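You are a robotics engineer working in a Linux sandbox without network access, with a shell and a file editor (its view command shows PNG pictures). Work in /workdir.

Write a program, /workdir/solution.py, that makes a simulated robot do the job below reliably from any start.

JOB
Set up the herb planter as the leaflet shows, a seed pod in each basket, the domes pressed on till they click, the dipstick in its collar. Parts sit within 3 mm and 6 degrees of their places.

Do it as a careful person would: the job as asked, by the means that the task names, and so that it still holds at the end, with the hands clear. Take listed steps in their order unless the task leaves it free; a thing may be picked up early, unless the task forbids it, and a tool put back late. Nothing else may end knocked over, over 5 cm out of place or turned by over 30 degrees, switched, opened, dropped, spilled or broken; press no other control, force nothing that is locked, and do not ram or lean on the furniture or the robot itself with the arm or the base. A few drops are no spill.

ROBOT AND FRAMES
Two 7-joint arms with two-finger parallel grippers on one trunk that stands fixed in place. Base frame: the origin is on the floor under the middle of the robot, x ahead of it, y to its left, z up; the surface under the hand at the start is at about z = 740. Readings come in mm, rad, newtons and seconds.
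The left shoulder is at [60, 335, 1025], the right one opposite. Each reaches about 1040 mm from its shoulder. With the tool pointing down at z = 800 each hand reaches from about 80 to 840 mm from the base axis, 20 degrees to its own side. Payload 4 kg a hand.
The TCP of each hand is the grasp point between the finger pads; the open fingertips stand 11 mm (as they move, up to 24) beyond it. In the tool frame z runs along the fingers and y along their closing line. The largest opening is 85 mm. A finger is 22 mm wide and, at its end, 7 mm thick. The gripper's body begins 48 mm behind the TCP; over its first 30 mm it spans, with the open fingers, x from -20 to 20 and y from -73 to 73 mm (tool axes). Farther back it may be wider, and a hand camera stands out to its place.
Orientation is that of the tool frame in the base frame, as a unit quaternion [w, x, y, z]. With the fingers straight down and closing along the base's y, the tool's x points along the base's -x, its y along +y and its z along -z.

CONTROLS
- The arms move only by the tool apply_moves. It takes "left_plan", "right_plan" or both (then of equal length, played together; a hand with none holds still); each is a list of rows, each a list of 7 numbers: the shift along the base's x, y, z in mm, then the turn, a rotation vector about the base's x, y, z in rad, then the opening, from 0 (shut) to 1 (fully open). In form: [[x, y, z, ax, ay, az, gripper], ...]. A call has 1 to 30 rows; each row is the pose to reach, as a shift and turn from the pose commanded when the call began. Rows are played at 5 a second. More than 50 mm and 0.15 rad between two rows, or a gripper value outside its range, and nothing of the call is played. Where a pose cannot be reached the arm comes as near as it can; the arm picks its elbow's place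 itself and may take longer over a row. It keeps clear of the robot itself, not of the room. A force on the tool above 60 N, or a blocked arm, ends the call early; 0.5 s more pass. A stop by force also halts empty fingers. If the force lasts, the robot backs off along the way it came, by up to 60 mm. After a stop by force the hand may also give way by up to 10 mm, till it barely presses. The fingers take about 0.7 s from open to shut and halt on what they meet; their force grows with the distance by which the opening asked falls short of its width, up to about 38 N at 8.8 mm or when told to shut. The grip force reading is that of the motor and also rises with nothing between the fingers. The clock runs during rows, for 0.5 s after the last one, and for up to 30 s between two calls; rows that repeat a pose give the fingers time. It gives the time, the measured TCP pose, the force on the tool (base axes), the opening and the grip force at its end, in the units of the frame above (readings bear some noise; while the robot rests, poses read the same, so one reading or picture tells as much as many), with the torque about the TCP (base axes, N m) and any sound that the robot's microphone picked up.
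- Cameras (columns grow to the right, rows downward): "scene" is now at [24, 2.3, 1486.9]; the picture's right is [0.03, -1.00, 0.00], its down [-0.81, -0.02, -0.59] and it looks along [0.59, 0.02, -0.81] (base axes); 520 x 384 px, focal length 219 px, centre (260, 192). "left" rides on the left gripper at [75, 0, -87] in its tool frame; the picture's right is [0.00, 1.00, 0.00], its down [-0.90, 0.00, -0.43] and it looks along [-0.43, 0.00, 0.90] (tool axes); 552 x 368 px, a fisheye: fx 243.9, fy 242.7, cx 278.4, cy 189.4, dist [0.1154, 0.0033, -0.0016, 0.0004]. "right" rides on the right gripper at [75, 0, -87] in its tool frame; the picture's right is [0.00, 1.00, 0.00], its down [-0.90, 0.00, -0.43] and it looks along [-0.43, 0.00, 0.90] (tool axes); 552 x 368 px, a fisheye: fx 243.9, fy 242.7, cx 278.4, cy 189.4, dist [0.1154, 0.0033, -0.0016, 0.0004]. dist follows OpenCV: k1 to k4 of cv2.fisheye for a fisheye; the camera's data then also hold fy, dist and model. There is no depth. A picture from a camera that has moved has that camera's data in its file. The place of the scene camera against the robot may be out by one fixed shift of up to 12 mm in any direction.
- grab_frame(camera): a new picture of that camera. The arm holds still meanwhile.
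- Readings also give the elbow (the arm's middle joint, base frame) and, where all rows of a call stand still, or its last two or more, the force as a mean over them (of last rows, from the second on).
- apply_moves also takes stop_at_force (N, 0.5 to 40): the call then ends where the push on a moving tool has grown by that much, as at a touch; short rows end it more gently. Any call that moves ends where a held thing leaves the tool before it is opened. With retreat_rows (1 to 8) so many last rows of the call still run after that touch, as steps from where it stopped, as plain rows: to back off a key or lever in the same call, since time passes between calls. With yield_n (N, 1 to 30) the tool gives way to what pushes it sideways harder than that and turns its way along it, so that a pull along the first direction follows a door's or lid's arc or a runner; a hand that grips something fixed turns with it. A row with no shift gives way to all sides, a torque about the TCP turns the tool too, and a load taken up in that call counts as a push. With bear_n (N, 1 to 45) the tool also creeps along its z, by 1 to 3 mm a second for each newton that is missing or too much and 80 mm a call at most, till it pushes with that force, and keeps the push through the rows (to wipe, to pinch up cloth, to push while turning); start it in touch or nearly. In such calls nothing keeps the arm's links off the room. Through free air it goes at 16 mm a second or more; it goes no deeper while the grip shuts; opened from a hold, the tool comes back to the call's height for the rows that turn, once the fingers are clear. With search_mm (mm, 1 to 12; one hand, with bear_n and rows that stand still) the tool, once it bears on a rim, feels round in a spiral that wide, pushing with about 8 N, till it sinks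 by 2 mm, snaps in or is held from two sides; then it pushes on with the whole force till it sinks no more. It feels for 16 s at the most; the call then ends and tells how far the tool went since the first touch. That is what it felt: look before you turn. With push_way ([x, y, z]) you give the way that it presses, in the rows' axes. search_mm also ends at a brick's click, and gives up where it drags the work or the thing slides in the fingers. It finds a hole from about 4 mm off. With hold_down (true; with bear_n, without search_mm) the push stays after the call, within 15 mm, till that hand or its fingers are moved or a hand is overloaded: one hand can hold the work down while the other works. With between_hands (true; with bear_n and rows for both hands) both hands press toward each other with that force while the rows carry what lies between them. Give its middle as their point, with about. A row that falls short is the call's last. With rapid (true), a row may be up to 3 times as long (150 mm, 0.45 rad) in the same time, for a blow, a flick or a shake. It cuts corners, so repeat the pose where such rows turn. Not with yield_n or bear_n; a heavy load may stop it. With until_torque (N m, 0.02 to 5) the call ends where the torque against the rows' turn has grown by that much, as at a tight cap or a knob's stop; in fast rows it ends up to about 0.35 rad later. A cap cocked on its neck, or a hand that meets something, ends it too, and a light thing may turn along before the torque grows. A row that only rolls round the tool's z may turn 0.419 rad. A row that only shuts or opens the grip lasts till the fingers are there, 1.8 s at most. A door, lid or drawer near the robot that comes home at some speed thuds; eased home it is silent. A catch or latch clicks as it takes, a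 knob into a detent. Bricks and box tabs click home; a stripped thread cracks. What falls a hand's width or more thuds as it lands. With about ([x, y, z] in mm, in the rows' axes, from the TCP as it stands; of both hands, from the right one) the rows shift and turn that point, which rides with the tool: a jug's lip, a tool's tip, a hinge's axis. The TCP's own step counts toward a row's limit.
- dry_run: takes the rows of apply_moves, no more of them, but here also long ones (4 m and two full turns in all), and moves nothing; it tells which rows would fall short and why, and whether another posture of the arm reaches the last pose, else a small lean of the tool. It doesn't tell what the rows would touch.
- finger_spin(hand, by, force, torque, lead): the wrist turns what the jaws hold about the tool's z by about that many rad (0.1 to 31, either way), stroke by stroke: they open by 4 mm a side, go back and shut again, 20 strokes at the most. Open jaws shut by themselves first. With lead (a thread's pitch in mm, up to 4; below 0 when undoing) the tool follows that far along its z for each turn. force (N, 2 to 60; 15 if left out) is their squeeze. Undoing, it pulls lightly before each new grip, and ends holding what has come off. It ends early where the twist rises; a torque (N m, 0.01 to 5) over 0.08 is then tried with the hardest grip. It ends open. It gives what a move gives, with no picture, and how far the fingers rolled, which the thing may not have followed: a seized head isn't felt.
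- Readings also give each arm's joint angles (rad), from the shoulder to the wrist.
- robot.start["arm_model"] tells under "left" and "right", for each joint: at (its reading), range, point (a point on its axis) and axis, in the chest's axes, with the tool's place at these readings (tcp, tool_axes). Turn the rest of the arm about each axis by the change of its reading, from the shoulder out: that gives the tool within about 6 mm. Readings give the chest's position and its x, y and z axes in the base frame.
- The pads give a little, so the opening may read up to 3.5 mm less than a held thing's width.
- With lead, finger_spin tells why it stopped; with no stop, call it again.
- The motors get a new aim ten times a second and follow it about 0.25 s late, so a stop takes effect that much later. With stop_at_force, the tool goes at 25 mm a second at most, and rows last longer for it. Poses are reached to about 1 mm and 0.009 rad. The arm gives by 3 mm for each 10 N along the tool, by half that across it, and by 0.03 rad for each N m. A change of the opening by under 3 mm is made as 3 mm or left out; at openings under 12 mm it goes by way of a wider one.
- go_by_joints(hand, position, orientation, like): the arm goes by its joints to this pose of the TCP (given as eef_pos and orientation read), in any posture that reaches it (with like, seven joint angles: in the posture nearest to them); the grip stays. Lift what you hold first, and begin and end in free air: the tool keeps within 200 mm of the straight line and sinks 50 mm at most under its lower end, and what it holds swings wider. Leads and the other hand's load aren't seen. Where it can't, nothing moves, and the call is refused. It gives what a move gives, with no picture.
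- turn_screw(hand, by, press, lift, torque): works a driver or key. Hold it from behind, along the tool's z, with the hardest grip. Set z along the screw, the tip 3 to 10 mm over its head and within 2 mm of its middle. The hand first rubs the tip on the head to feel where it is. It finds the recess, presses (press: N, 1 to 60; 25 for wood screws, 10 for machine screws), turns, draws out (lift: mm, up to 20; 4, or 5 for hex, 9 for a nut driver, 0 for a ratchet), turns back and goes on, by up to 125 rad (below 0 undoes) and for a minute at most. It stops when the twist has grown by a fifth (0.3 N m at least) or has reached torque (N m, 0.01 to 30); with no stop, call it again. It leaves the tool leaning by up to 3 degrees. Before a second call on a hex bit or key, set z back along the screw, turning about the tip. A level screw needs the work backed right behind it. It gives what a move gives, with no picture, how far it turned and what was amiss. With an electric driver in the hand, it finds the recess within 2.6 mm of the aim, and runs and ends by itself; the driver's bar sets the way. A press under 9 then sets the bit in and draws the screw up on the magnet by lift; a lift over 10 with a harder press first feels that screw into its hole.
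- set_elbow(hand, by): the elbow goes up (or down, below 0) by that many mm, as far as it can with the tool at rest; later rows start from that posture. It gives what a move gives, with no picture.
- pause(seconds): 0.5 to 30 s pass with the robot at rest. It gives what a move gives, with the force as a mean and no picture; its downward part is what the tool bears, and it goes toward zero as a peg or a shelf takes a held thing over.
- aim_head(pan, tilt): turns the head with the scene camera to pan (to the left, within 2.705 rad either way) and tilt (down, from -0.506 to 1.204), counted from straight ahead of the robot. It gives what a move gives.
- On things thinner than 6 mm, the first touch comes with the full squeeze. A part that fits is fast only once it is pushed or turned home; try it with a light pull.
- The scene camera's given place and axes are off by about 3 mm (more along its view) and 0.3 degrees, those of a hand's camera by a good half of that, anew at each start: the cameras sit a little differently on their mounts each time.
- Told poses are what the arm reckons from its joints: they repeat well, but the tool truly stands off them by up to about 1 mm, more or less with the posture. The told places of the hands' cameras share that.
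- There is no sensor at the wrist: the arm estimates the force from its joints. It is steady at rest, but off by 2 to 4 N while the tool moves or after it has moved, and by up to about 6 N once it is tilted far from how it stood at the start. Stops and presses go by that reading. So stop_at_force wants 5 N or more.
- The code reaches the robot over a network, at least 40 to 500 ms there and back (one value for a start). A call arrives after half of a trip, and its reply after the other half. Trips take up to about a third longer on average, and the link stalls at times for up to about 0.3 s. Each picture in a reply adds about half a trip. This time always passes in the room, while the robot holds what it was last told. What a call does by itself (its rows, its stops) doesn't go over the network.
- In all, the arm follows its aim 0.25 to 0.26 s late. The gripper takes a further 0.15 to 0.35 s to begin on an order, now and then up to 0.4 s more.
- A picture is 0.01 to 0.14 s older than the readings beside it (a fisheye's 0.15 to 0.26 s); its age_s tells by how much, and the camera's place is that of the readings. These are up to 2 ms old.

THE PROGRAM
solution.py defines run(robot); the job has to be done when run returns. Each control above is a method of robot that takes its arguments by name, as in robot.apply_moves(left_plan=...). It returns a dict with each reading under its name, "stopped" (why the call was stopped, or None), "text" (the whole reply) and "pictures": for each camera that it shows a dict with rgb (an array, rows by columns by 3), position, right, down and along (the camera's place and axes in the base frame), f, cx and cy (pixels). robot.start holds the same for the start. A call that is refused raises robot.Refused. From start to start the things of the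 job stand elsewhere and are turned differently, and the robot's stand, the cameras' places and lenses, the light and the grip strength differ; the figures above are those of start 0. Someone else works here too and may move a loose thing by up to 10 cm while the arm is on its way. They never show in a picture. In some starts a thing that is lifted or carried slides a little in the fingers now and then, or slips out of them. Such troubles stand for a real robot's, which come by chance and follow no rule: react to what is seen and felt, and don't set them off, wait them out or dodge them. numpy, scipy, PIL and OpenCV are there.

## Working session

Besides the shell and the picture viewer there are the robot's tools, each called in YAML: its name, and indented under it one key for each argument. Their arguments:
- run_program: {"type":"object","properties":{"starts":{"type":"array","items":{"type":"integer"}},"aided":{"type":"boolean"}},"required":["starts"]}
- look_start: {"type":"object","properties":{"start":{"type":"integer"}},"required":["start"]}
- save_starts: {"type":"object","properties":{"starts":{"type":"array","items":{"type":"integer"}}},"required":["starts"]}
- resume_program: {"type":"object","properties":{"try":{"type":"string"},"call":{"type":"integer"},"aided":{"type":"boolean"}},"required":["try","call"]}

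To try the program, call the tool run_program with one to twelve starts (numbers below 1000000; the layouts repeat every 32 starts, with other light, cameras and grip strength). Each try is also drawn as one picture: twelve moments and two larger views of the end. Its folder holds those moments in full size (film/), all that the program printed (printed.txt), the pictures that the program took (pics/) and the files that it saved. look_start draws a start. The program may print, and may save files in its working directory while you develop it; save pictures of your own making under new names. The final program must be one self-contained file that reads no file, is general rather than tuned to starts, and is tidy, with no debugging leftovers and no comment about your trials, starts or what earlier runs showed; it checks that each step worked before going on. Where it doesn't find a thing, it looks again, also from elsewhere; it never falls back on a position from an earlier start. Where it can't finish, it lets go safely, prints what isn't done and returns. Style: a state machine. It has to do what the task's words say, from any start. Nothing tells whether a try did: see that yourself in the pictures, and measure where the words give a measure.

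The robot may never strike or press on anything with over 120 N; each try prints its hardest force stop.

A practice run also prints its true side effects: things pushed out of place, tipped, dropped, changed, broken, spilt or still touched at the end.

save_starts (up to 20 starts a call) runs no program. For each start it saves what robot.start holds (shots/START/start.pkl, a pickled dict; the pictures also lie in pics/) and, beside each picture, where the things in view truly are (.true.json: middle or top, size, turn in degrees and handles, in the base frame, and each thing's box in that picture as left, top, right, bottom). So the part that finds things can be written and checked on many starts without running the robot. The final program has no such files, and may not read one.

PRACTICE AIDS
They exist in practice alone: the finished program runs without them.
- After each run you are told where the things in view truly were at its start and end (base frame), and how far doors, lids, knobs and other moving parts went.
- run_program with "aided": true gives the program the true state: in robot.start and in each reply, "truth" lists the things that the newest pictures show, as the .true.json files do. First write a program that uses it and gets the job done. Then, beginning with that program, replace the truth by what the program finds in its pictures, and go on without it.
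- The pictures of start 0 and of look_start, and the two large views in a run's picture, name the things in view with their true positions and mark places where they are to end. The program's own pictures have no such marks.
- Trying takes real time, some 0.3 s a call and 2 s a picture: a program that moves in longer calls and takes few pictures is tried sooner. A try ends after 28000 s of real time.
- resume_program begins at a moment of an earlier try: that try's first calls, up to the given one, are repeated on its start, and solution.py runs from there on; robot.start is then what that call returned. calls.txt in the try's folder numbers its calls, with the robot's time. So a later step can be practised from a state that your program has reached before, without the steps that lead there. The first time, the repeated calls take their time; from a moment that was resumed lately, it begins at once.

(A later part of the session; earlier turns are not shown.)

```bash
cd /workdir && cat src/p5_job.py
```

```text
# ---------------------------------------------------------------- the job

SURVEYS = (((420, 380, 350), (690, 380, 350), (690, 110, 350), (420, 110, 350)),
           ((350, 520, 400), (600, 520, 400), (740, 250, 400), (550, 0, 400), (350, 200, 400)))
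LOOKOUTS = list(itertools.product((380, 600, 800), (-520, -260, 0, 260, 520)))
ROUND_ABOUT = np.array([(-20, 80), (-20, -80), (-100, 0)])
NUDGES = 1.2 * np.array([(0, 0), (0, 0), (1, 0), (-1, 0), (0, 1), (0, -1), (2, 0), (-2, 0)])
PRESS_FORCES = (28, 38, 45, 53)
PATIENCE = 70  # states that may pass without progress


class Job:
    """The state machine. Each state is a method that does its step, checks it and returns the next state."""

    def __init__(self, robot):
        self.robot, self.sounds = robot, []
        self.arms = {hand: Arm(robot, hand, self.sounds) for hand in HANDS}
        self.arm = self.arms['left']
        self.scene = Scene()
        self.errand = None
        self.hold = None  # the held part, in the tool frame
        self.placing = None  # the way it is to go into its seat
        self.lost = None  # a part to be searched for, where it was last
        self.failed = []  # grasps that led to a setback
        self.missed = []  # places at which a close view didn't show a part
        self.empty = []  # places at which the fingers closed on nothing

    def run(self):
        state, best, idle = self.prepare, 0, 0
        while state:
            progress = len(self.scene.seated) + len(self.scene.pressed)
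            best, idle = max(best, progress), 0 if progress > best else idle + 1
            if idle == PATIENCE:
                state = self.give_up
            try:
                state = state()
            except (Trouble, self.robot.Refused) as trouble:
                print(f'Setback: {trouble}')
                state = self.after_setback(state, trouble)
        self.report()

    def after_setback(self, state, trouble):
        if state == self.finish:
            return None
        if state == self.give_up:
            return self.finish
        if state == self.prepare:
            return self.prepare
        if isinstance(trouble, Dropped):
            self.lost = self.load
            return self.search
        self.failed += [self.errand.grasp] if self.errand else []
        return self.unwind if isinstance(trouble, OutOfReach) else self.back_off

    def report(self):
        scene = self.scene
        undone = [f'{len(scene.missing(kind))} x {kind} not seated' for kind in STEPS if scene.missing(kind)]
        unclicked = [slot for slot in SLOTS if ('dome', slot) in scene.seated and not scene.pressed.get(slot)]
        undone += [f'{len(unclicked)} x dome not clicked'] if unclicked else []
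        print('Not done: ' + ', '.join(undone) if undone else 'The planter is set up.')

    # ---- the part in hand

    @property
    def kind(self):
        return self.errand.thing.kind

    @property
    def handling(self):
        return self.errand.grasp.handling

    @property
    def grasp(self):
        """The errand's grasp, with the part as it now sits in the fingers."""
        return replace(self.errand.grasp, hold=self.hold)

    @property
    def load(self):
        return Thing(self.kind, self.arm.pose @ self.hold)

    def see_load(self, view):
        """Measures how the part sits in the fingers."""
        shape, pose = SHAPES[self.kind], view.tool @ self.hold
        pivot = pose.at([0, 0, self.handling.grip])
        basis = freedom(2.5, 1.5, 4 if self.kind == 'deck' else 0, 0 if self.kind == 'dome' else 3)
        found = fit(shape, pose, [view], basis, pivot)
        if found.support < 0.55 and self.kind != 'dome':
            swung = (pose.turned(np.radians(swing) * view.tool.R[:, 1], pivot) for swing in range(-120, 121, 10))
            found = max((fit(shape, guess, [view], basis, pivot) for guess in swung),
                        key=lambda result: result.support * min(result.points, found.points))
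        if found.support > 0.4:
            self.hold = view.tool.inverse() @ found.pose

    def swung(self):
        """Tells whether the part has turned in the fingers too far for the planned way into its seat."""
        return (self.placing.tool @ self.hold).lean > 10

    def seating_pose(self, rise):
        """The tool pose that holds the part straight and this high over its seat."""
        R = self.placing.tool.R
        R = straighten(R @ self.hold.axis) @ R
        if self.kind == 'deck':
            R = turn('z', wrap(self.scene.planter.yaw - bearing(R @ self.hold.R[:, 0]), 180)) @ R
        return Pose(self.scene.seat(self.kind, self.errand.slot).p + rise * UP - R @ self.hold.p, R)

    # ---- moving about and looking

    def bulk(self):
        """Points on the hand and on what it holds, in the tool frame."""
        points = hand_points(self.arm.opening)
        return np.vstack([points, load_points(self.kind, self.hold)]) if self.arm.holding else points

    def drawn_in(self, tool, bulk):
        """The tool pose, drawn toward the robot till the hand can turn clear of the clutter."""
        points = tool.at(bulk)
        sweep = np.linalg.norm((points - tool.p)[points[:, 2] < CLUTTER_TOP, :2], axis=1).max(initial=0)
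        while self.scene.clutter.gap(tool.p) < min(sweep, 160) and tool.p[0] > 650:
            tool = tool.shifted([-20, 0, 0])
        return tool

    def rise(self, over=TABLE):
        """Goes straight up till the hand and its load are clear of all parts, and gives that level."""
        level = max(Obstacles(self.scene).top, over) + 20
        height = level - self.arm.aim.at(self.bulk())[:, 2].min()
        if height > 2:
            self.arm.lift(height)
        return level

    def travel(self, goal, opening=None):
        """Rises clear and goes to a pose over the goal."""
        arm, level = self.arm, self.rise()
        arm.opening = arm.opening if opening is None else opening
        bulk, start = self.bulk(), arm.aim
        end = max(goal, raised(goal, bulk, level), key=lambda pose: pose.p[2])
        if gap(start.p, end.p) > 70 or np.linalg.norm(rotation_between(start.R, end.R)) > 0.3:
            leave, arrive = self.drawn_in(start, bulk), self.drawn_in(end, bulk)
            dip = max(level - pose.at(bulk)[:, 2].min() for pose in arm.path(leave, arrive, 50))
            for via in (pose.shifted((dip if dip > 6 else 0) * UP) for pose in (leave, arrive)):
                if min(np.linalg.norm(via.p - pose.p) for pose in (start, end)) > 1:
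                    arm.move(via)
        arm.move(end)

    def park(self):
        """Takes the arm to its rest pose, by its joints where it has wound itself up."""
        arm = self.arm
        if not arm.at_rest():
            with contextlib.suppress(OutOfReach):
                self.travel(arm.rest)
        if not arm.at_rest():
            with contextlib.suppress(OutOfReach):
                arm.move(Pose(arm.rest.p, arm.aim.R))
            arm.unfold()

    def use(self, hand):
        if self.arm.hand != hand:
            self.park()
            self.arm = self.arms[hand]

    def first_in_reach(self, options):
        """The first of these options that its arm can follow, as it stands or from its rest pose."""
        for count in (6, 100) if options else ():
            for option in options[:count]:
                self.use(option.hand)
                if self.arm.reaches(option.route):
                    return option
            self.park()
        return None

    def look(self):
        """A view from where the hand is. A held part is measured in it and then left out."""
        view = self.arm.look()
        if not self.arm.holding:
            return view
        self.see_load(view)
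        return view.without([Thing(self.kind, view.tool @ self.hold)])

    def track(self, view, slide):
        """How far the part to be taken has moved; None if it isn't there.

        A part that was missed and then found at the same place is only hidden from this side.
        """
        thing = self.errand.thing
        moved = self.scene.track(thing, view, slide)
        return 0.0 if moved is None and any(gap(thing.middle, place) < 6 for place in self.missed) else moved

    def look_from(self, places, height):
        """Takes views with the camera over these places, as far as they are in reach."""
        views, hands = [], [self.arm.hand] if self.arm.holding else HANDS
        bulk = self.bulk() if self.arm.holding else hand_points(FULL_OPENING)
        for x, y in places:
            options = []
            for hand, swing, slant in itertools.product(hands, (-60, -30, 0, 30, 60), (25, 35, 45)):
                R = tool_turn(bearing([x, y] - SHOULDER[hand][:2]) + swing, slant)
                tool = self.drawn_in(Pose([x, y, TABLE + height] - R @ self.arms[hand].mount.p, R), bulk)
                options.append(Option(strain(hand, tool) + slant / 5 + 3 * (hand != self.arm.hand), hand, [tool]))
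            if option := self.first_in_reach(ranked(options)):
                self.travel(option.tool, None if self.arm.holding else FULL_OPENING)
                views.append(self.look())
        return views

    # ---- states

    def prepare(self):
        """Unfolds the arms, calibrates their cameras and takes stock of the table."""
        views, R = [], tool_turn(0, 25)
        for arm in self.arms.values():
            arm.unfold()
        for survey in SURVEYS:
            for hand, arm in self.arms.items():
                shots = []
                for x, y, height in survey:
                    arm.move(Pose([x, y * SIDE[hand], TABLE + height] - R @ arm.mount.p, R))
                    shots.append(arm.snapshot())
                arm.calibrate([picture for picture, _ in shots])
                views += [arm.view(*shot) for shot in shots]
                arm.move(arm.rest)
            if self.scene.take_stock(views):
                return self.choose
        print('The tank or the deck is not to be seen.')
        return self.finish

    def choose(self):
        """Picks the next part in the leaflet's order, with the hand, the grasp and the seat for it."""
        scene, kind = self.scene, self.scene.due()
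        if scene.unpressed():
            return self.press
        if kind is None:
            return self.finish
        things = [thing for thing in scene.loose if thing.kind == kind]
        if not things:
            self.lost = Thing(kind, scene.planter)
            return self.search
        level = [thing for thing in things if thing.on_table or kind != 'dome']
        in_the_way = [other for other in scene.loose if other.kind not in (kind, 'deck', 'dipstick')
                      and any(gap(other.middle, thing.middle) < 90 for thing in things)]
        for planner, parts in ((errands, level), (detours, things), (detours, in_the_way)):
            if errand := self.first_in_reach(sorted(planner(scene, parts), key=self.effort)):
                self.errand = errand
                return self.approach
        print(f'No {kind} can be taken where it is.')
        return self.give_up

    def effort(self, errand):
        """An errand's cost, raised for a change of hands and for grasps like those that went wrong."""
        tool = errand.grasp.tool
        alike = sum(gap(tool.p, other.tool.p) < 30 and np.trace(tool.R.T @ other.tool.R) > 2.8 for other in self.failed)
        return errand.cost + 1.5 * (errand.hand != self.arm.hand) + 5 * alike

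    def approach(self):
        """Goes over the part and looks whether it and its neighbours are still where they were."""
        thing = self.errand.thing
        before = thing.pose
        self.travel(self.errand.grasp.tool, self.handling.wide)
        view = self.look()
        self.scene.note_parts([view], thing.middle, 150)
        if self.track(view, 6) is None:
            return self.look_again
        return self.choose if gap(before.p, thing.pose.p) > 10 else self.take

    def look_again(self):
        """Looks from higher up for a part that is no longer at its place."""
        thing, scene = self.errand.thing, self.scene
        self.missed.append(thing.middle)
        for shift in ([0, 0], [-90, 90], [-90, -90]) if thing.standing else ():
            views = self.look_from([thing.middle[:2] + shift], 300)
            if views and thing.kind == 'deck' and (found := find_box('deck', views)):
                thing.pose = found.pose
                return self.choose
            if thing in scene.note_parts(views, thing.middle, 200):
                return self.choose
        return self.lose(thing)

    def lose(self, thing):
        self.scene.loose.remove(thing)
        self.lost = thing
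        return self.search

    def take(self):
        """Comes down round the part, looking on the way, and grips it."""
        arm, scene, thing, handling = self.arm, self.scene, self.errand.thing, self.handling
        first, grasp = thing.pose, self.errand.grasp
        for _ in range(4):
            arm.move(raised(thing.pose @ grasp.hold.inverse(), self.bulk(), thing.points[:, 2].max() + 10), step=25)
            moved = self.track(self.look(), 5)
            if moved is None:
                return self.look_again
            if gap(first.p, thing.pose.p) > 8:
                return self.choose
            if moved < 2:
                break
        tool = thing.pose @ grasp.hold.inverse()
        arm.trim(Pose([*tool.p[:2], arm.pose.p[2]], tool.R))
        if arm.lower(tool.p[2]) > 3:
            raise Trouble(f'the fingers met something on the way to the {thing.kind}')
        view = self.look()
        moved = self.track(view, 2)
        if moved is None:
            return self.look_again
        if moved > 3.5:
            raise Trouble(f'the {thing.kind} is not between the fingers')
        arm.grip(handling.shut)
        if arm.width < handling.shut + 0.8:
            arm.grip(handling.wide)
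            self.failed.append(grasp)
            self.empty.append(thing.middle)
            return self.lose(thing)
        if abs(arm.width - handling.width) > 3.5 and thing.standing:
            arm.grip(handling.wide)
            raise Trouble(f'the grip on the {thing.kind} failed')
        gripped = view.tool.local(thing.pose.at([0, 0, handling.grip])) * [1, 0, 1]  # the pads centre and square it
        self.hold = Pose(gripped - grasp.hold.axis * handling.grip, grasp.hold.R)
        scene.loose.remove(thing)
        arm.holding = True
        return self.put_down if self.errand.slot is None else self.carry

    def carry(self):
        """Carries the part to just before its seat, where the camera shows both, and measures them."""
        scene, slot = self.scene, self.errand.slot
        self.rise()
        self.placing = self.first_in_reach(seatings(scene, self.kind, self.grasp, slot, Obstacles(scene)))
        if not self.placing:
            return self.put_down
        for back in (110, 160) if self.kind == 'deck' else (55, 110):
            tool = self.seating_pose(0)
            self.travel(tool.shifted(turn('z', heading_of(tool)) @ [-back, 0, 0]))
            view = self.look()
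            if self.swung():
                return self.carry
            planter = scene.see_planter(view) or scene.see_planter(view, 20)
            if planter:
                if self.kind == 'dome':
                    scene.see_basket(view, planter, slot)
                return self.insert
        return self.find_planter

    def find_planter(self):
        """Looks from higher up for a planter that is no longer at its place."""
        scene = self.scene
        for shift in ([-60, 0], [-120, 100], [-120, -100]):
            views = self.look_from([scene.planter.p[:2] + shift], 380)
            found = views and (find_box('tank', views) if scene.missing('deck') else find_box('deck', views, [DECK_ON_TANK]))
            if found:
                scene.set_planter(found.pose)
                return self.carry
        print('The planter is not to be seen.')
        return self.give_up

    def insert(self):
        """Lines the part up over its seat by eye and lowers it. Where it catches, it tries again close by."""
        arm, handling = self.arm, self.handling
        self.travel(self.seating_pose(0))
        for dx, dy in NUDGES:
            nudge = turn('z', heading_of(arm.aim)) @ [dx, dy, 0]
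            arm.move(self.seating_pose(handling.entry + 6).shifted(nudge), step=15)
            for _ in range(3):
                self.look()
                if self.swung():
                    return self.carry
                tool = self.seating_pose(handling.entry + 4).shifted(nudge)
                foot = load_points(self.kind, self.hold)[:8]
                error = np.linalg.norm((tool.at(foot) - arm.pose.at(foot))[:, :2], axis=1).max()
                if error > handling.play:
                    arm.trim(tool)
                if error < 1 + handling.play:
                    break
            self.sounds.clear()
            short = arm.lower(self.seating_pose(self.placing.rise).p[2])
            if short < 4.5:
                return self.release
        settles = self.kind in ('deck', 'dome') and short < 12  # these find their seat once they are free
        return self.release if settles else self.put_down

    def let_go(self):
        self.lost = self.load
        self.arm.grip(max(self.handling.loose, self.arm.width + 8))
        self.rise(over=self.lost.points[:, 2].max())

    def release(self):
        """Lets go and looks whether the part sits."""
        self.let_go()
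        view = self.look()
        if self.kind != 'deck':
            self.scene.see_planter(view, 3)
        return self.choose if self.scene.see_seated(self.kind, self.errand.slot, [view]) else self.search

    def press(self):
        """Feels whether a dome sits square, and presses it on with the shut fingers till it clicks."""
        scene, slot = self.scene, self.scene.unpressed()[0]
        seat, options = scene.seat('dome', slot), []
        for hand, heading, slant in itertools.product(HANDS, HEADINGS, (0, 10, 20, 30)):
            R = tool_turn(heading, slant)
            tool = Pose(seat.at([0, 0, DOME_HEIGHT]) - R @ [-9 * (slant > 0), 0, fingertip(0)], R)
            swing = np.linalg.norm(rotation_between(self.arm.aim.R, R)) if hand == self.arm.hand else 8
            route = [tool.shifted(45 * UP), tool]
            options.append(Option(sum(strain(hand, pose) for pose in route) + slant / 4 + swing, hand, route))
        option = self.first_in_reach(ranked(options))
        if not option:
            raise OutOfReach('no hand reaches the dome')
        arm, tool, top = self.arm, option.tool, option.tool.p[2]
        self.travel(tool, 0.0)
        arm.grip(0.0)
        arm.trim(tool.shifted(16 * UP))
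        high = arm.lower(top - 7) - 7
        for force in PRESS_FORCES:
            if self.clicked() or not -4 < high < (12 if force == PRESS_FORCES[0] else HANDLING['dome'].proud):
                break
            arm.press(force)
            high = arm.pose.p[2] - top
        clicked = self.clicked()
        arm.lift(45)
        self.sounds.clear()
        if clicked or -4 < high < HANDLING['dome'].proud:
            scene.pressed[slot] = clicked
            return self.choose
        del scene.seated['dome', slot]
        self.lost = Thing('dome', seat.shifted(high * UP))
        if high < 0:
            return self.search
        scene.loose.append(self.lost)
        return self.choose

    def clicked(self):
        return any('snap' in sound for sound in self.sounds)

    def put_down(self):
        """Sets the part down on free table, as upright as the hand can, to take it anew."""
        arm, obstacles = self.arm, Obstacles(self.scene)
        self.rise()
        self.look()
        place = free_place(arm.hand, obstacles)
        self.placing = self.first_in_reach(layings(self.errand.thing, self.grasp, obstacles, place))
        tool = self.placing.tool if self.placing else raised(Pose([*place, TABLE], arm.aim.R), self.bulk(), TABLE + 2)
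        self.travel(tool)
        arm.lower(tool.p[2] - 1)
        self.let_go()
        return self.search

    def search(self):
        """Looks for a lost part, first where it was last, then all over the table."""
        scene, kind, last = self.scene, self.lost.kind, self.lost.middle[:2]
        for height, least, tried in ((310, FOUND, self.empty[:]), (360, GLIMPSED, [])):
            for lookout in sorted([last - [30, 0], scene.planter.p[:2], *LOOKOUTS], key=lambda place: gap(place, last)):
                for place in (place for view in self.look_from([lookout], height) for place in scene.suspects(kind, view)):
                    if all(gap(place, other) > 25 for other in tried):
                        tried.append(place)
                        views = self.look_from(place[:2] + ROUND_ABOUT, height - 50)
                        if views and scene.recover(kind, place, views, least):
                            return self.choose
        print(f'A {kind} is not to be found.')
        return self.give_up

    def unwind(self):
        """Starts anew from the rest pose."""
        self.park()
        return self.back_off

    def back_off(self):
        """Rises clear after a setback."""
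        self.rise()
        if not self.arm.holding:
            return self.choose
        return self.put_down if self.errand.slot is None else self.carry

    def give_up(self):
        """Lets go safely."""
        if self.arm.holding:
            self.put_down()
        return self.finish

    def finish(self):
        """Takes the hands clear."""
        if self.scene.clutter:
            self.park()


def run(robot):
    Job(robot).run()
```

```bash
cd /workdir && cat src/p3_arm.py && cat dev/t8.py dev/harness.py dev/drops.py mk.sh dev/ed.py
```

```text
# ---------------------------------------------------------------- the arms

SHOULDER = {hand: np.array([60.0, 335.0 * side, 1025.0]) for hand, side in SIDE.items()}
REST_JOINTS = [0.0, 0.4, 0.0, 1.6, 0.0, 1.0, 0.0]
FULL_OPENING = 85.0
TOUCH = 7.0  # N
MOST_BEARING = 45.0  # N
ARM_GIVE = 0.3  # mm for each N


class Trouble(Exception):
    """A step did not go as meant."""


class OutOfReach(Trouble):
    """The arm has fallen short of its goal."""


class Dropped(Trouble):
    """The held part has left the fingers."""


def tool_turn(heading, slant):
    """Fingers down and slanted toward the heading, with the camera on the far side."""
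    return turn('z', heading) @ turn('y', -slant) @ np.diag([1.0, -1.0, -1.0])


def heading_of(pose):
    return bearing(pose.R[:, 1]) + 90


def wrist_roll(hand, pose):
    """The tool's heading, counted from the direction in which the arm is stretched."""
    return wrap(heading_of(pose) - bearing(pose.p - SHOULDER[hand]))


def rotation_between(start, end):
    return Rotation.from_matrix(end @ start.T).as_rotvec()


class Arm:
    """One arm, with its gripper and its camera. aim is the pose last commanded."""

    def __init__(self, robot, hand, sounds):
        self.robot, self.hand, self.sounds = robot, hand, sounds
        self.reading = robot.start
        self.aim = self.pose
        self.opening = FULL_OPENING
        self.holding = False
        picture = robot.start['pictures'][hand]
        self.mount = self.pose.inverse() @ Pose(picture['position'], self.camera_turn(picture))
        self.rest = Pose([480, 480 * SIDE[hand], 1000], tool_turn(-30 * SIDE[hand], 10))

    @property
    def pose(self):
        w, x, y, z = self.reading[f'{self.hand}_orientation']
        return Pose(self.reading[f'{self.hand}_eef_pos'], Rotation.from_quat([x, y, z, w]).as_matrix())

    @property
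    def width(self):
        return self.reading[f'{self.hand}_gripper_width']

    @staticmethod
    def camera_turn(picture):
        return Rotation.from_matrix(np.array([picture['right'], picture['down'], picture['along']]).T).as_matrix()

    def call(self, control, **arguments):
        """Uses a control, and tells whether it was stopped."""
        self.reading = getattr(self.robot, control)(**arguments)
        self.sounds.append(str(self.reading.get('heard', '')))
        stopped = self.reading['stopped']
        if stopped:
            self.aim = self.pose
        if self.holding and (self.width < self.opening + 0.6 or 'left the tool' in (stopped or '')):
            self.holding = False
            raise Dropped('the part slipped out of the fingers')
        return bool(stopped)

    def path(self, start, goal, step, angle=0.13):
        """Poses from start to goal. The heading turns the way that doesn't wind up the wrist."""
        first, last = (bearing(pose.p - SHOULDER[self.hand]) + wrist_roll(self.hand, pose) for pose in (start, goal))
        level = turn('z', -first) @ start.R
        nod = rotation_between(level, turn('z', -last) @ goal.R)
        sweep = np.hypot(np.radians(last - first), np.linalg.norm(nod))
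        count = int(max(np.linalg.norm(goal.p - start.p) / step, sweep / angle)) + 1
        return [Pose(start.p + t * (goal.p - start.p),
                     turn('z', first + t * (last - first)) @ Rotation.from_rotvec(t * nod).as_matrix() @ level)
                for t in np.arange(1, count + 1) / count]

    def plan(self, poses):
        rows = [[*(pose.p - self.aim.p), *rotation_between(self.aim.R, pose.R), self.opening / FULL_OPENING] for pose in poses]
        return {f'{self.hand}_plan': np.array(rows).tolist()}

    def play(self, poses, **options):
        plan = self.plan(poses)
        self.aim = poses[-1]
        return self.call('apply_moves', **plan, **options)

    def reaches(self, route):
        poses = [pose for start, goal in zip([self.aim] + route, route) for pose in self.path(start, goal, 200, 0.7)]
        try:
            return 'fall short' not in self.robot.dry_run(**self.plan(poses))['text']
        except self.robot.Refused:
            return False

    def move(self, goal, step=40):
        """Goes to a pose through free air."""
        for _ in range(3):
            poses = self.path(self.aim, goal, step)
            for first in range(0, len(poses), 20):
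                if self.play(poses[first:first + 20]):
                    raise Trouble(self.reading['stopped'])
            if np.linalg.norm(self.pose.p - goal.p) < 3 and np.linalg.norm(rotation_between(self.pose.R, goal.R)) < 0.03:
                return
            self.aim = self.pose
        raise OutOfReach(f'the {self.hand} arm does not reach its goal')

    def trim(self, goal):
        """Goes to a pose close by, allowing for what the arm now stands off its aim."""
        self.move(Pose(self.aim.p + goal.p - self.pose.p, goal.R @ self.pose.R.T @ self.aim.R), step=15)

    def lower(self, height):
        """Goes straight down to this height of the TCP or to a touch, and gives the height still missing."""
        start = self.aim
        if self.play(self.path(start, start.shifted((height - self.pose.p[2]) * UP), 8), stop_at_force=TOUCH):
            self.aim = start.shifted((self.pose.p[2] - start.p[2]) * UP)
        return self.pose.p[2] - height

    def lift(self, height):
        self.move(self.aim.shifted(height * UP), step=25)

    def grip(self, opening):
        self.holding, self.opening = False, opening
        self.play([self.aim] * 3)

    def press(self, force):
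        """Pushes down on what the tool touches. What bear_n doesn't give comes from the arm's own spring."""
        if force <= MOST_BEARING:
            self.play([self.aim] * 7, bear_n=force, push_way=[0, 0, -1])
        else:
            start = self.pose
            self.lift(45)
            self.lower(start.p[2] - 3)
            self.play([start.shifted(-ARM_GIVE * force * share * UP) for share in (0.3, 0.5, 0.7, 0.8, 0.9, 1, 1, 1)])
        self.aim = self.pose

    def unfold(self):
        """Takes up the rest pose in the posture from which the whole table is in reach."""
        x, y, z, w = Rotation.from_matrix(self.rest.R).as_quat()
        self.call('go_by_joints', hand=self.hand, position=self.rest.p.tolist(), orientation=[w, x, y, z], like=REST_JOINTS)
        self.aim = self.pose

    def at_rest(self):
        """Tells whether the arm is in its rest pose and not wound up."""
        wound = np.abs(np.subtract(self.reading[f'{self.hand}_joint angles'], REST_JOINTS)).max() > 1.2
        return np.linalg.norm(self.pose.p - self.rest.p) < 5 and not wound

    def snapshot(self):
        """A picture taken at rest, with the tool's pose."""
        self.call('pause', seconds=0.5)
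        picture = self.robot.grab_frame(camera=self.hand)['pictures'][self.hand]
        return picture, Pose(self.pose.p, self.camera_turn(picture) @ self.mount.R.T)

    def view(self, picture, tool):
        view = View(picture, tool @ self.mount, [tool.at(block) for block in gripper_blocks(self.width)])
        view.tool = tool
        return view

    def look(self):
        return self.view(*self.snapshot())

    def calibrate(self, pictures):
        """Measures by the fingertips in its pictures where the camera truly sits on the hand."""
        views = [View(picture, self.mount, gripper_blocks(self.width)[2:]) for picture in pictures]
        found = fit(finger_pads(self.width), Pose(), views, freedom(2.5, 3.5))
        if found.support > 0.3:
            self.mount = self.mount.shifted(-found.pose.p)
import glob,time,json,pickle
for f in sorted(glob.glob('/workdir/src/p[1-5]_*.py')): exec(open(f).read())
np.set_printoptions(suppress=True,precision=1,linewidth=200)
KIND={'planter tank':'tank','planter deck':'deck','net basket':'basket','peat seed pod':'pod','water dipstick':'dipstick','seedling dome':'dome','dipstick holder':'holder'}
class C:
    def gap(s,p): p=np.asarray(p); return np.hypot(np.maximum(885-p[...,0],0),np.maximum(np.abs(p[...,1]-30)-225,0))
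def scene_of(n):
    T={}
    for f in glob.glob(f'/workdir/shots/{n}/pics/*.true.json'):
        j=json.load(open(f)); j=j if isinstance(j,list) else j.get('things') or list(j.values())[0]
        for t in j:
            if t['name'] in KIND: T[t['name'],tuple(t['centre'])]=Thing(KIND[t['name']],Pose([*t['centre'][:2],t['foot_top_z'][0]],turn('z',t['yaw'])))
    T=list(T.values()); s=Scene(); s.clutter=C(); s.loose=[t for t in T if t.kind not in('tank','holder')]; s.set_planter([t for t in T if t.kind=='tank'][0].pose)
    s.holder=([t for t in T if t.kind=='holder']+[None])[0]; return s
def advance(s,kind,n=0):
    for k in STEPS:
        for slot in (STEPS[k] if k!=kind else np.random.permutation(STEPS[k])[:n]):
            s.seated[k,float(slot)]=np.zeros(2); s.loose.remove([t for t in s.loose if t.kind==k][0])
        if k==kind: return
if __name__=='__main__':
  rng=np.random.default_rng(0)
  for kind in FALLEN:
    for lean in FALLEN[kind]:
      out=[]; t0=time.time()
      for n in range(16):
        s=scene_of(n); advance(s,kind,len(STEPS[kind])-1)
        th=[t for t in s.loose if t.kind==kind][0]
        while True:
            place=rng.uniform([400,-450],[780,450]); th.pose=resting(kind,place,lean,rng.uniform(0,360))
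            if Obstacles(s,but=th).room(th.points)[2:].min(initial=99)>3: break
        E=sorted(errands(s,[th]),key=BY_COST)
        if E: out.append('%d c%.0f'%(E[0].grasp.slant,E[0].cost)); continue
        E=sorted(detours(s,[th]),key=BY_COST)
        out.append('D%s%d>%d c%.0f'%('e'*(E[0].grasp.handling.width!=HANDLING[kind].width),E[0].grasp.slant,(E[0].tool@E[0].grasp.hold).lean,E[0].cost) if E else 'NONE%s g%.0f'%(place.round(),footprint_gap(s.planter,th.points).min()))
      print(kind,lean,' | '.join(out),round(time.time()-t0))


# ---- dev harness
import builtins, pickle, traceback, time as _time
_LOG = open('log.txt', 'w')
_print = builtins.print
def print(*a):
    _print(*a, file=_LOG, flush=True)
    if str(a[0]).startswith(('Not done', 'The ', 'Setback', 'CRASH', 'A ', 'No ')) and 'on purpose' not in str(a[0]): _print(*a)
np.set_printoptions(suppress=True, precision=1, linewidth=200)
_KIND = {'planter tank': 'tank', 'planter deck': 'deck', 'net basket': 'basket', 'peat seed pod': 'pod', 'water dipstick': 'dipstick', 'seedling dome': 'dome'}
_META = []
class Spy:
    def __init__(s, robot): s._r = robot; s.start = robot.start; s.Refused = robot.Refused; s.n = 0; s.truth = None; s.clock = 0; s.job = None; s.state = ''
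    def __getattr__(s, name):
        def f(**kw):
            r = getattr(s._r, name)(**kw); s.n += 1
            s.clock = r.get('clock', s.clock)
            if r.get('truth') is not None: s.truth = r['truth']
            if name == 'grab_frame':
                a = s.job.arms[kw['camera']]
                _META.append(dict(n=s.n, tag=s.state, hand=a.hand, pos=list(r['pictures'][a.hand]['position']), tcp=a.pose.p, w=a.width, mount=(a.mount.p, a.mount.R), all=r.get('truth'),
                                  kind=s.job.errand and s.job.kind, hold=s.job.hold and (s.job.hold.p, s.job.hold.R), holding=a.holding, planter=(s.job.scene.planter.p, s.job.scene.planter.R)))
                pickle.dump(_META, open('meta.pkl', 'wb'))
            odd = [str(r.get('heard') or ''), (r['stopped'] or '')[:70]] + [k + str(v)[:120] for k, v in r.items() if 'out of reach' in k or 'fall short' in k]
            if any(odd): print('   !', s.n, name, *odd)
            return r
        return f
def _truth(job, kind, place):
    ts = [t for t in (job.robot.truth or []) if _KIND.get(t['name']) == kind]
    return min(ts, key=lambda t: np.linalg.norm(np.array(t['centre']) - place)) if ts else None
def _wrap(name):
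    f = getattr(Job, name)
    def g(self):
        r = self.robot; r.state = name; e = self.errand
        info = f'{e.thing.kind} at {e.thing.middle} lean {e.thing.pose.lean:.0f} {e.grasp.hand} head {wrap(heading_of(e.grasp.tool)):.0f}/{wrap(heading_of(e.tool)):.0f} slant {e.grasp.slant} slot {e.slot} cost {e.cost:.1f}' if name == 'approach' else ''
        print(f'[{r.n} t{r.clock:.0f}] {name}', info); name in ('take', 'release', 'choose', 'put_down') and print('     joints', self.arm.hand, np.degrees(self.arm.reading[self.arm.hand + '_joint angles']).round(), 'roll %.0f' % wrist_roll(self.arm.hand, self.arm.pose), 'tilt %.0f' % (180 - self.arm.pose.lean))
        return f(self)
    g.__name__ = name
    setattr(Job, name, g)
for _n in 'prepare choose approach look_again take carry insert release press search back_off finish put_down find_planter give_up unwind'.split():
    if hasattr(Job, _n): _wrap(_n)
def _trace(cls, name, show):
    f = getattr(cls, name)
    def g(self, *a, **k):
        out = f(self, *a, **k); print('    ', name, *show(self, out, *a)); return out
    setattr(cls, name, g)
_lower = Arm.lower
def lower(s, h):
    p0 = s.pose.p; o = _lower(s, h); print('     lower short %.1f' % o, 'drift', (s.pose.p - p0)[:2], 'z %.1f' % s.pose.p[2], 'F', s.reading[s.hand + '_ft_force']); return o
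Arm.lower = lower
_trace(Arm, 'trim', lambda s, o, g: ('left', s.pose.p - g.p, np.degrees(rotation_between(g.R, s.pose.R))))
_trace(Arm, 'grip', lambda s, o, w: (w, '->', s.width))
_trace(Arm, 'press', lambda s, o, f: (f, s.pose.p, s.reading[s.hand + '_ft_force']))
_trace(Arm, 'calibrate', lambda s, o, p: (s.mount.p,))
_trace(Arm, 'reaches', lambda s, o, r: (o,))
def _show(t): return '%s%s' % (t.kind[:3], t.middle.round().astype(int)) + ('' if t.upright else 'L%d/%d' % (t.pose.lean, bearing(t.pose.axis))) + '@%.2f' % t.score
def _tr(kind, place):
    t = _truth(_JOB[0], kind, place); return t and (t['centre'], t['foot_top_z'][0], t['tilt'], t['yaw'])
_track = Scene.track
def track(t, v, sl):
    o = _track(t, v, sl); print('     track', t.kind, t.middle, o if o is None else round(o, 1)); return o
Scene.track = staticmethod(track)
_trace(Scene, 'note_parts', lambda s, o, *a: [' '.join(map(_show, o))])
_trace(Scene, 'see_planter', lambda s, o, *a: (o and (o.p, round(o.yaw, 2)), _tr('tank', s.tank.middle)))
_trace(Scene, 'see_basket', lambda s, o, v, p, sl: (s.seat('dome', sl).p, _tr('basket', s.seat('dome', sl).p)))
_trace(Scene, 'see_seated', lambda s, o, k, sl, v: (k, sl, o, _tr(k, s.seat(k, sl).p + 30 * UP)))
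_trace(Scene, 'suspects', lambda s, o, k, v: (k, 'from', v.camera.p.round(), [p[:2].round() for p in o]))
_trace(Scene, 'recover', lambda s, o, k, p, v, l: (k, p, len(v), o, o and s.loose and _show(s.loose[-1]), _tr(k, np.r_[p[:2], 770])))
def _load(s, o, v):
    P = v.tool @ s.hold
    return ('grip pt', s.hold.at([0, 0, s.handling.grip]), 'foot', P.p, 'lean %.1f' % P.lean, 'yaw %.2f' % P.yaw if s.kind == 'deck' else '', _tr(s.kind, P.p))
_trace(Job, 'see_load', _load)
_JOB = []
def run(robot):
    spy = Spy(robot); job = Job(spy); spy.job = job; _JOB.append(job)
    if 'dev_hook' in globals(): dev_hook(job)
    try: job.run()
    except Exception: print('CRASH', traceback.format_exc()[-900:])


def dev_hook(job):
    """Practice only: lets some parts fall on purpose, to exercise the recovery."""
    rng = np.random.default_rng(int(abs(job.robot.start['left_eef_pos'][0] * 10 + job.robot.start['right_eef_pos'][1] * 1000)) + DROP_SEED)
    todo = dict(DROPS); todo['deck'] = int(rng.random() < todo['deck'])
    carry = job.carry; done = set()
    def dropping():
        arm = job.arm; key = job.kind, len(job.scene.missing(job.kind))
        if not todo[job.kind] or key in done: return carry()
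        todo[job.kind] -= 1; done.add(key)
        if rng.random() < DROP_LIFT:
            poses = [arm.aim.shifted(22 * i * UP) for i in range(1, 8)]; k = int(rng.integers(1, 4)); frac = -1
            wob = rng.uniform(-1, 1, size=3) * 0.07
            poses = [p if i < k else Pose(p.p + np.r_[wob[:2] * 150, 0], Rotation.from_rotvec(wob).as_matrix() @ p.R) for i, p in enumerate(poses)]
        else:
            level = job.rise(); goal = raised(job.errand.tool, job.bulk(), level + 6)
            poses = arm.path(arm.aim, goal, 35); poses += poses[-1:] * 4
            frac = rng.uniform(*DROP_AT); k = min(int(frac * (len(poses) - 4)), len(poses) - 4)
        plan = arm.plan(poses[:k + 3]); rows = list(plan.values())[0]
        for row in rows[k:]: row[6] = min(1, (job.handling.width + 25) / 85)
        arm.holding = False; arm.aim = poses[k + 2]; arm.opening = rows[-1][6] * 85
        arm.call('apply_moves', **plan); arm.call('pause', seconds=1)
        print('     DROP', job.kind, 'frac %.2f' % frac, 'at', poses[k].p)
        raise Dropped('on purpose ' + job.kind)
    job.carry = dropping
DROPS = {'deck': 0.6, 'basket': 3, 'pod': 3, 'dipstick': 1, 'dome': 3}
DROP_LIFT, DROP_AT, DROP_SEED = 0.45, (0.1, 0.9), 0
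#!/bin/bash
# usage: mk.sh [extra dev files]   (no argument: the clean program)
cd /workdir; cat src/p[1-5]_*.py "$@" > solution.py; python -c "import ast;ast.parse(open('solution.py').read())"; wc -l solution.py
def sub(f,a,b):
    f='/workdir/src/'+{'1':'p1_shapes','2':'p2_vision','f':'p2_zfind','a':'p3_arm','s':'p3_zscene','p':'p4_plan','j':'p5_job'}[f]+'.py'
    s=open(f).read(); assert s.count(a)==1,(f,a,s.count(a))
    open(f,'w').write(s.replace(a,b))
```

```bash
cd /workdir && cat src/p1_shapes.py src/p2_vision.py
```

```text
"""Sets up the herb planter: deck, baskets, seed pods, dipstick and domes, in the leaflet's order.

Things are found by fitting their outlines to the pictures of the hand cameras. A state machine
fetches one part after the other, aims it by eye, seats it and looks whether it sits.
Lengths are in mm and angles in degrees, unless a name says otherwise.
"""
import contextlib
import copy
import functools
import itertools
import operator
from dataclasses import dataclass, replace

import cv2
import numpy as np
from scipy.ndimage import gaussian_filter
from scipy.spatial.transform import Rotation

TABLE = 740.0
WORK_X, WORK_Y = (280.0, 1030.0), (-670.0, 670.0)
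UP = np.array([0.0, 0.0, 1.0])
HANDS = ('left', 'right')
SIDE = {'left': 1, 'right': -1}


# ---------------------------------------------------------------- geometry

def turn(axis, degrees):
    return Rotation.from_euler(axis, degrees, degrees=True).as_matrix()


def wrap(degrees, period=360.0):
    return (degrees + period / 2) % period - period / 2


def bearing(vector):
    return float(np.degrees(np.arctan2(vector[1], vector[0])))


def gap(a, b):
    """The distance of two points, seen from above."""
    return float(np.hypot(a[0] - b[0], a[1] - b[1]))


class Pose:
    """A place p and an orientation R. A thing's frame lies in the middle of its foot, z up."""

    def __init__(self, p=(0, 0, 0), R=None):
        self.p = np.array(p, float)
        self.R = np.eye(3) if R is None else R

    def __matmul__(self, other):
        return Pose(self.at(other.p), self.R @ other.R)

    def at(self, points):
        return np.asarray(points, float) @ self.R.T + self.p

    def local(self, points):
        return (np.asarray(points, float) - self.p) @ self.R

    def inverse(self):
        return Pose(-self.p @ self.R, self.R.T)

    def shifted(self, shift):
        return Pose(self.p + shift, self.R)

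    def turned(self, rotation_vector, pivot):
        R = Rotation.from_rotvec(rotation_vector).as_matrix()
        return Pose(pivot + R @ (self.p - pivot), R @ self.R)

    @property
    def axis(self):
        return self.R[:, 2]

    @property
    def yaw(self):
        return bearing(self.R[:, 0])

    @property
    def lean(self):
        return float(np.degrees(np.arccos(np.clip(self.R[2, 2], -1, 1))))


# ---------------------------------------------------------------- shapes

@dataclass
class Piece:
    """A convex piece of a thing, and the tone by which it stands out in a picture."""
    tone: str
    points: np.ndarray
    hole: bool = False


def lathe(*profile, centre=0.0, steps=32):
    """The points of a round body, from its (radius, height) pairs."""
    a = np.linspace(0, 2 * np.pi, steps, endpoint=False)
    return np.vstack([np.c_[centre + r * np.cos(a), r * np.sin(a), np.full(steps, z)] for r, z in profile])


def slab(length, width, bottom, top, corner=0.1):
    """The points of a box with rounded corners."""
    arcs = lathe((corner, bottom), (corner, top), steps=12) @ turn('z', 15).T
    return arcs + np.sign(arcs) * [length / 2 - corner, width / 2 - corner, 0]


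SLOTS = (-113.5, -50.0, 50.0, 113.5)
DECK_ON_TANK = 61.0
DOME_HEIGHT = 37.0
PLATE = Piece('green', slab(299.4, 95.5, 11, 15.5))
HOLES = [Piece('green', lathe((19.5, 10), (19.5, 16), centre=u), hole=True) for u in SLOTS]
FLANGE = [Piece('dark', lathe((23.9, 43.6), (23.9, 45.6))), Piece('dark', lathe((18.5, 46), (18.5, 55)))]
CAP = Piece('red', lathe((10.85, 76.5), (10.85, 90)))
SHAPES = {
    'tank': [Piece('white', slab(301.5, 97, 0, 69.3, corner=4))],
    'deck': [PLATE] + HOLES,
    'basket': [Piece('dark', lathe((13.4, 0), (17.7, 44)))] + FLANGE,
    'pod': [Piece('peat', lathe((11.2, 0), (14.2, 61)))],
    'dipstick': [CAP, Piece('white', lathe((4, 0), (4, 75)))],
    'dome': [Piece('rim', lathe((22.3, 0), (22.6, 23), (20, 30), (16, 34.5), (10, DOME_HEIGHT)))],
}
SEATED_SHAPES = {**SHAPES, 'basket': FLANGE, 'dipstick': [CAP], 'pod': [Piece('peat', lathe((14.5, 54), (15, 61)))]}
BODIES = {kind: [piece.points for piece in shape if not piece.hole] for kind, shape in SHAPES.items()}
BODIES['deck'].append(lathe((13, 16), (13, 36)))
BODIES['holder'] = [lathe((28, 0), (28, 8)), lathe((13, 8), (13, 50))]


def fingertip(opening):
    """How far the fingertips stand beyond the TCP."""
    link = 57.15
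    return 24 - link + np.sqrt(link ** 2 - (opening / 2 - 5) ** 2)


def gripper_blocks(opening):
    """Convex blocks that hold the fingers and the palm, in the tool frame."""
    h, e = opening / 2, fingertip(opening)
    finger = ((11, [(h, e), (h + 7, e), (h + 14, e - 22), (h + 16, e - 38), (h, e - 38)]),
              (19.5, [(h + 2, e - 48), (h + 17, e - 48), (25, -85), (6, -85)]),
              (14, [(h + 1, e - 38), (h + 30, e - 45), (h + 35, e - 55), (68, -85), (15, -85)]))
    blocks = [[(sx * x, sy * y, z) for sx in (-1, 1) for y, z in section] for x, section in finger for sy in (-1, 1)]
    blocks.append([(sx * x, sy * 32, z) for sx in (-1, 1) for sy in (-1, 1) for x, z in ((16, -48), (34, -66))])
    return [np.array(block, float) for block in blocks]


def finger_pads(opening):
    h, e = opening / 2, fingertip(opening)
    section = ((h, e), (h + 7.5, e), (h + 7.5, e - 37), (h, e - 37))
    return [Piece('clear', np.array([(x, sy * y, z) for x in (-10, 10) for y, z in section])) for sy in (-1, 1)]


# ---------------------------------------------------------------- pictures

WOOD = np.array([155, 110, 63], np.float32)
EDGE_STEP = {'dark': 6.5, 'green': 7.0, 'red': 10.0, 'white': 12.0, 'clear': 4.0, 'rim': 7.0, 'peat': 6.0}


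def ramp(value, low, high):
    return np.clip((value - low) / (high - low), 0, 1).astype(np.float32)


def sample(image, pixels):
    """Reads an image at pixels of the shape (rows, columns, 2); beyond its border it reads 0."""
    pixels = pixels.astype(np.float32)
    return cv2.remap(image, pixels[..., 0], pixels[..., 1], cv2.INTER_LINEAR)


class View:
    """A picture of a hand camera, with its colours balanced on the table and the gripper masked."""

    def __init__(self, picture, camera, blocks):
        self.camera = camera
        self.focal = np.array([picture['f'], picture.get('fy', picture['f'])])
        self.centre = np.array([picture['cx'], picture['cy']])
        self.lens = [*picture['dist'][::-1], 1.0]
        rgb = cv2.GaussianBlur(picture['rgb'].astype(np.float32), (0, 0), 0.7)
        rows, columns = np.indices(rgb.shape[:2])
        self.free = (np.hypot(columns - self.centre[0], rows - self.centre[1]) < 1.17 * self.focal[0]).astype(np.float32)
        self.free[[0, 1, -2, -1]] = self.free[:, [0, 1, -2, -1]] = 0
        self.mask(blocks)
        r, g, b = rgb.transpose(2, 0, 1)
        wood = (r > 1.12 * g) & (r < 1.9 * g) & (g > 1.2 * b) & (r > 80) & (self.free > 0)
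        if wood.sum() > 3000:
            rgb = rgb * (WOOD / np.median(rgb[wood], axis=0))
        self.rgb = rgb
        r, g, b = rgb.transpose(2, 0, 1)
        paleness = b / (np.maximum(r, g) + 1)
        warmth = (r - g) / (r + g + 20)
        brown = ramp(np.log((r + 10) / (b + 10)), 0.05, 0.55)
        self.level = {'dark': -45 * np.log(g + 15), 'peat': 45 * np.maximum(np.log(140 / (g + 15)), 0) * brown,
                      'green': g - r, 'red': r - g, 'white': b.copy(), 'clear': rgb.min(axis=2) - rgb.max(axis=2), 'rim': rgb}
        dark = ramp(np.maximum(0.75 * r, g), 72, 50)
        self.share = {'dark': dark, 'peat': dark * brown,
                      'green': ramp((g - np.maximum(r, b)) / (g + 10), 0.08, 0.2),
                      'red': ramp(warmth, 0.3, 0.4),
                      'white': ramp(paleness, 0.62, 0.74) * ramp(g, 55, 80),
                      'clear': ramp(rgb.min(axis=2) / (rgb.max(axis=2) + 1), 0.3, 0.9),
                      'wood': ramp(warmth, 0.04, 0.08) * ramp(paleness, 0.70, 0.60) * ramp(r, 40, 60)}

    def project(self, points):
        d = self.camera.local(points)
        off = np.hypot(d[..., 0], d[..., 1]) + 1e-9
        angle = np.minimum(np.arctan2(off, d[..., 2]), 1.5)
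        return self.centre + self.focal * d[..., :2] * (angle * np.polyval(self.lens, angle ** 2) / off)[..., None]

    def flat(self, points):
        """A projection in which straight lines stay straight."""
        d = self.camera.local(points)
        return (d[:, :2] / np.maximum(d[:, 2:], 1.0)).astype(np.float32)

    def sees(self, points):
        return sample(self.free, self.project(points).reshape(1, -1, 2))[0] > 0.99

    def rim(self, points, spacing=3.0):
        """Points of a convex piece that lie along its outline, and the way the outline runs there."""
        corners = points[cv2.convexHull(self.flat(points), returnPoints=False)[:, 0]]
        sides = np.roll(corners, -1, axis=0) - corners
        pixels = self.project(corners)
        ends = np.r_[0, np.cumsum(np.linalg.norm(np.roll(pixels, -1, axis=0) - pixels, axis=1))]
        along = np.arange(spacing / 2, ends[-1], max(spacing, ends[-1] / 240))
        k = np.searchsorted(ends, along) - 1
        return corners[k] + sides[k] * ((along - ends[k]) / (ends[k + 1] - ends[k]))[:, None], sides[k]

    def region(self, bodies, margin=0):
        """The pixels that these convex bodies cover."""
        image = np.zeros(self.free.shape, np.uint8)
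        for points in bodies:
            rim = self.project(self.rim(points)[0])
            if len(rim) > 2:
                cv2.fillPoly(image, [np.round(rim * 8).astype(np.int32)], 1, shift=3)
        return cv2.dilate(image, np.ones((3, 3), np.uint8), iterations=margin) > 0

    def mask(self, bodies):
        self.free = self.free * ~self.region(bodies, margin=3)

    def without(self, things):
        """This view, with the pixels of these things left out."""
        view = copy.copy(self)
        view.mask([thing.pose.at(body) for thing in things for body in BODIES[thing.kind]])
        return view

    def outline(self, shape, pose):
        """For each piece: its tone, its visible outline's points and their outward normals in the picture."""
        solids = [(piece, cv2.convexHull(self.flat(pose.at(piece.points)))[:, 0]) for piece in shape if not piece.hole]
        for piece in shape:
            points = pose.at(piece.points)
            if piece.hole:
                low, high = np.split(points, 2)
                far_wall = np.sum((high - high.mean(axis=0)) * (high - self.camera.p), axis=1) > 0
                points = np.where(far_wall[:, None], low, high)
            points, ways = self.rim(points)
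            if not len(points):
                continue
            keep = self.sees(points)
            for other, hull in solids:
                if other is not piece and not piece.hole and (other.tone == piece.tone or piece.tone == 'white'):
                    side, off = np.roll(hull, -1, axis=0) - hull, self.flat(points)[:, None] - hull
                    keep &= (side[:, 0] * off[..., 1] - side[:, 1] * off[..., 0]).min(axis=1) < 0
            if keep.any():
                points, ways = points[keep], ways[keep]
                way = self.project(points + 0.01 * ways) - self.project(points)
                normals = way[:, ::-1] * [1, -1] / (np.linalg.norm(way, axis=1, keepdims=True) + 1e-12)
                yield piece.tone, points, -normals if piece.hole else normals

    def edges(self, tone, points, normals, reach):
        """Along each normal, the offsets and strengths of the three best steps out of this tone."""
        offsets = np.arange(-reach - 1.5, reach + 6.6, 0.5)
        pixels = self.project(points)[:, None] + offsets[:, None] * normals[:, None]
        level, free = sample(self.level[tone], pixels), sample(self.free, pixels) > 0.5
        fall = (level[:, :-4] - level[:, 4:]) / 2
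        if tone == 'rim':
            fall = np.linalg.norm(fall, axis=2)
        before, here, after = fall[:, :-12], fall[:, 1:-11], fall[:, 2:-10]
        peak = (here >= before) & (here > after) & free[:, 3:-13]
        strength = np.where(peak, np.tanh(np.maximum(here / EDGE_STEP[tone] - 0.2, 0)), 0)
        if tone == 'rim':  # glass shows many edges; its outline is the one with a calm ground beyond it
            beyond = np.max([fall[:, k:k + here.shape[1]] for k in range(6, 13)], axis=0)
            strength *= ramp(beyond / (here + 6), 0.8, 0.2)
        place = offsets[3:-13] + 0.25 * (after - before) / np.maximum(2 * here - before - after, 1e-3)
        best = np.argsort(-strength, axis=1)[:, :3]
        return np.take_along_axis(place, best, 1), np.take_along_axis(strength, best, 1)


# ---------------------------------------------------------------- fitting

@dataclass
class Fit:
    pose: Pose
    support: float = 0.0
    points: int = 0


def freedom(slide, rise=0.0, yaw=0.0, lean=0.0):
    """How far a pose may be off, as the columns of a matrix of shifts and turns."""
    sizes = np.r_[slide, slide, rise, np.radians([lean, lean, yaw])]
    return np.diag(sizes)[:, sizes > 0]


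def agree(slopes, places, strengths, start, tries, tolerance):
    """The step of the pose that brings most outline points onto edges, and each point's agreement."""
    size = slopes.shape[1]
    steps = np.random.default_rng(0).normal(size=(tries, size)) * 1.2
    steps[0] = 0
    widths = np.geomspace(np.clip(np.median(np.linalg.norm(slopes, axis=1)) / 2, 1, 5) if tries > 1 else 1.0, 0.7, 8)
    for width in widths:
        miss = places - (steps @ slopes.T)[..., None]
        likely = strengths * np.exp(-0.5 * (miss / width) ** 2)
        share = likely / (likely.sum(axis=2, keepdims=True) + 0.15) / (4 * width ** 2)
        normal = np.einsum('tn,ni,nj->tij', share.sum(axis=2), slopes, slopes, optimize=True) + np.eye(size)
        steps = np.linalg.solve(normal, ((share * places).sum(axis=2) @ slopes - start)[..., None])[..., 0]
    miss = places - (steps @ slopes.T)[..., None]
    agreement = (strengths * np.exp(-0.5 * (miss / tolerance) ** 2)).max(axis=2)
    best = np.argmax(agreement.sum(axis=1) - np.sum((steps + start) ** 2, axis=1))
    return steps[best], agreement[best]


def fit(shape, guess, views, basis, pivot=None, rounds=3):
    """Moves a shape from the guess, within the freedom of the basis, till its outline lies on edges."""
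    pivot = guess.p if pivot is None else pivot
    state, pose, agreement = np.zeros(basis.shape[1]), guess, np.zeros(0)
    for round_ in range(rounds):
        slopes, edges = [], []
        centre = pivot + basis[:3] @ state
        for view in views:
            for tone, points, normals in view.outline(shape, pose):
                moves = basis[:3].T + np.cross(basis[3:].T, (points - centre)[:, None])
                flow = (view.project(points[:, None] + 0.01 * moves) - view.project(points)[:, None]) * 100
                slopes.append(np.einsum('nki,ni->nk', flow, normals))
                reach = min(2.5 * np.linalg.norm(slopes[-1], axis=1).max() + 3, 40) if round_ == 0 else 5
                edges.append(view.edges(tone, points, normals, reach))
        if sum(map(len, slopes)) < 12:
            return Fit(guess)
        places, strengths = (np.vstack(column) for column in zip(*edges))
        step, agreement = agree(np.vstack(slopes), places, strengths, state, tries=40 if round_ == 0 else 1,
                                tolerance=1.2 if len(views) == 1 else 1.8)
        state = state + step
        pose = guess.turned(basis[3:] @ state, pivot).shifted(basis[:3] @ state)
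    return Fit(pose, float(agreement.mean()), len(agreement))
```

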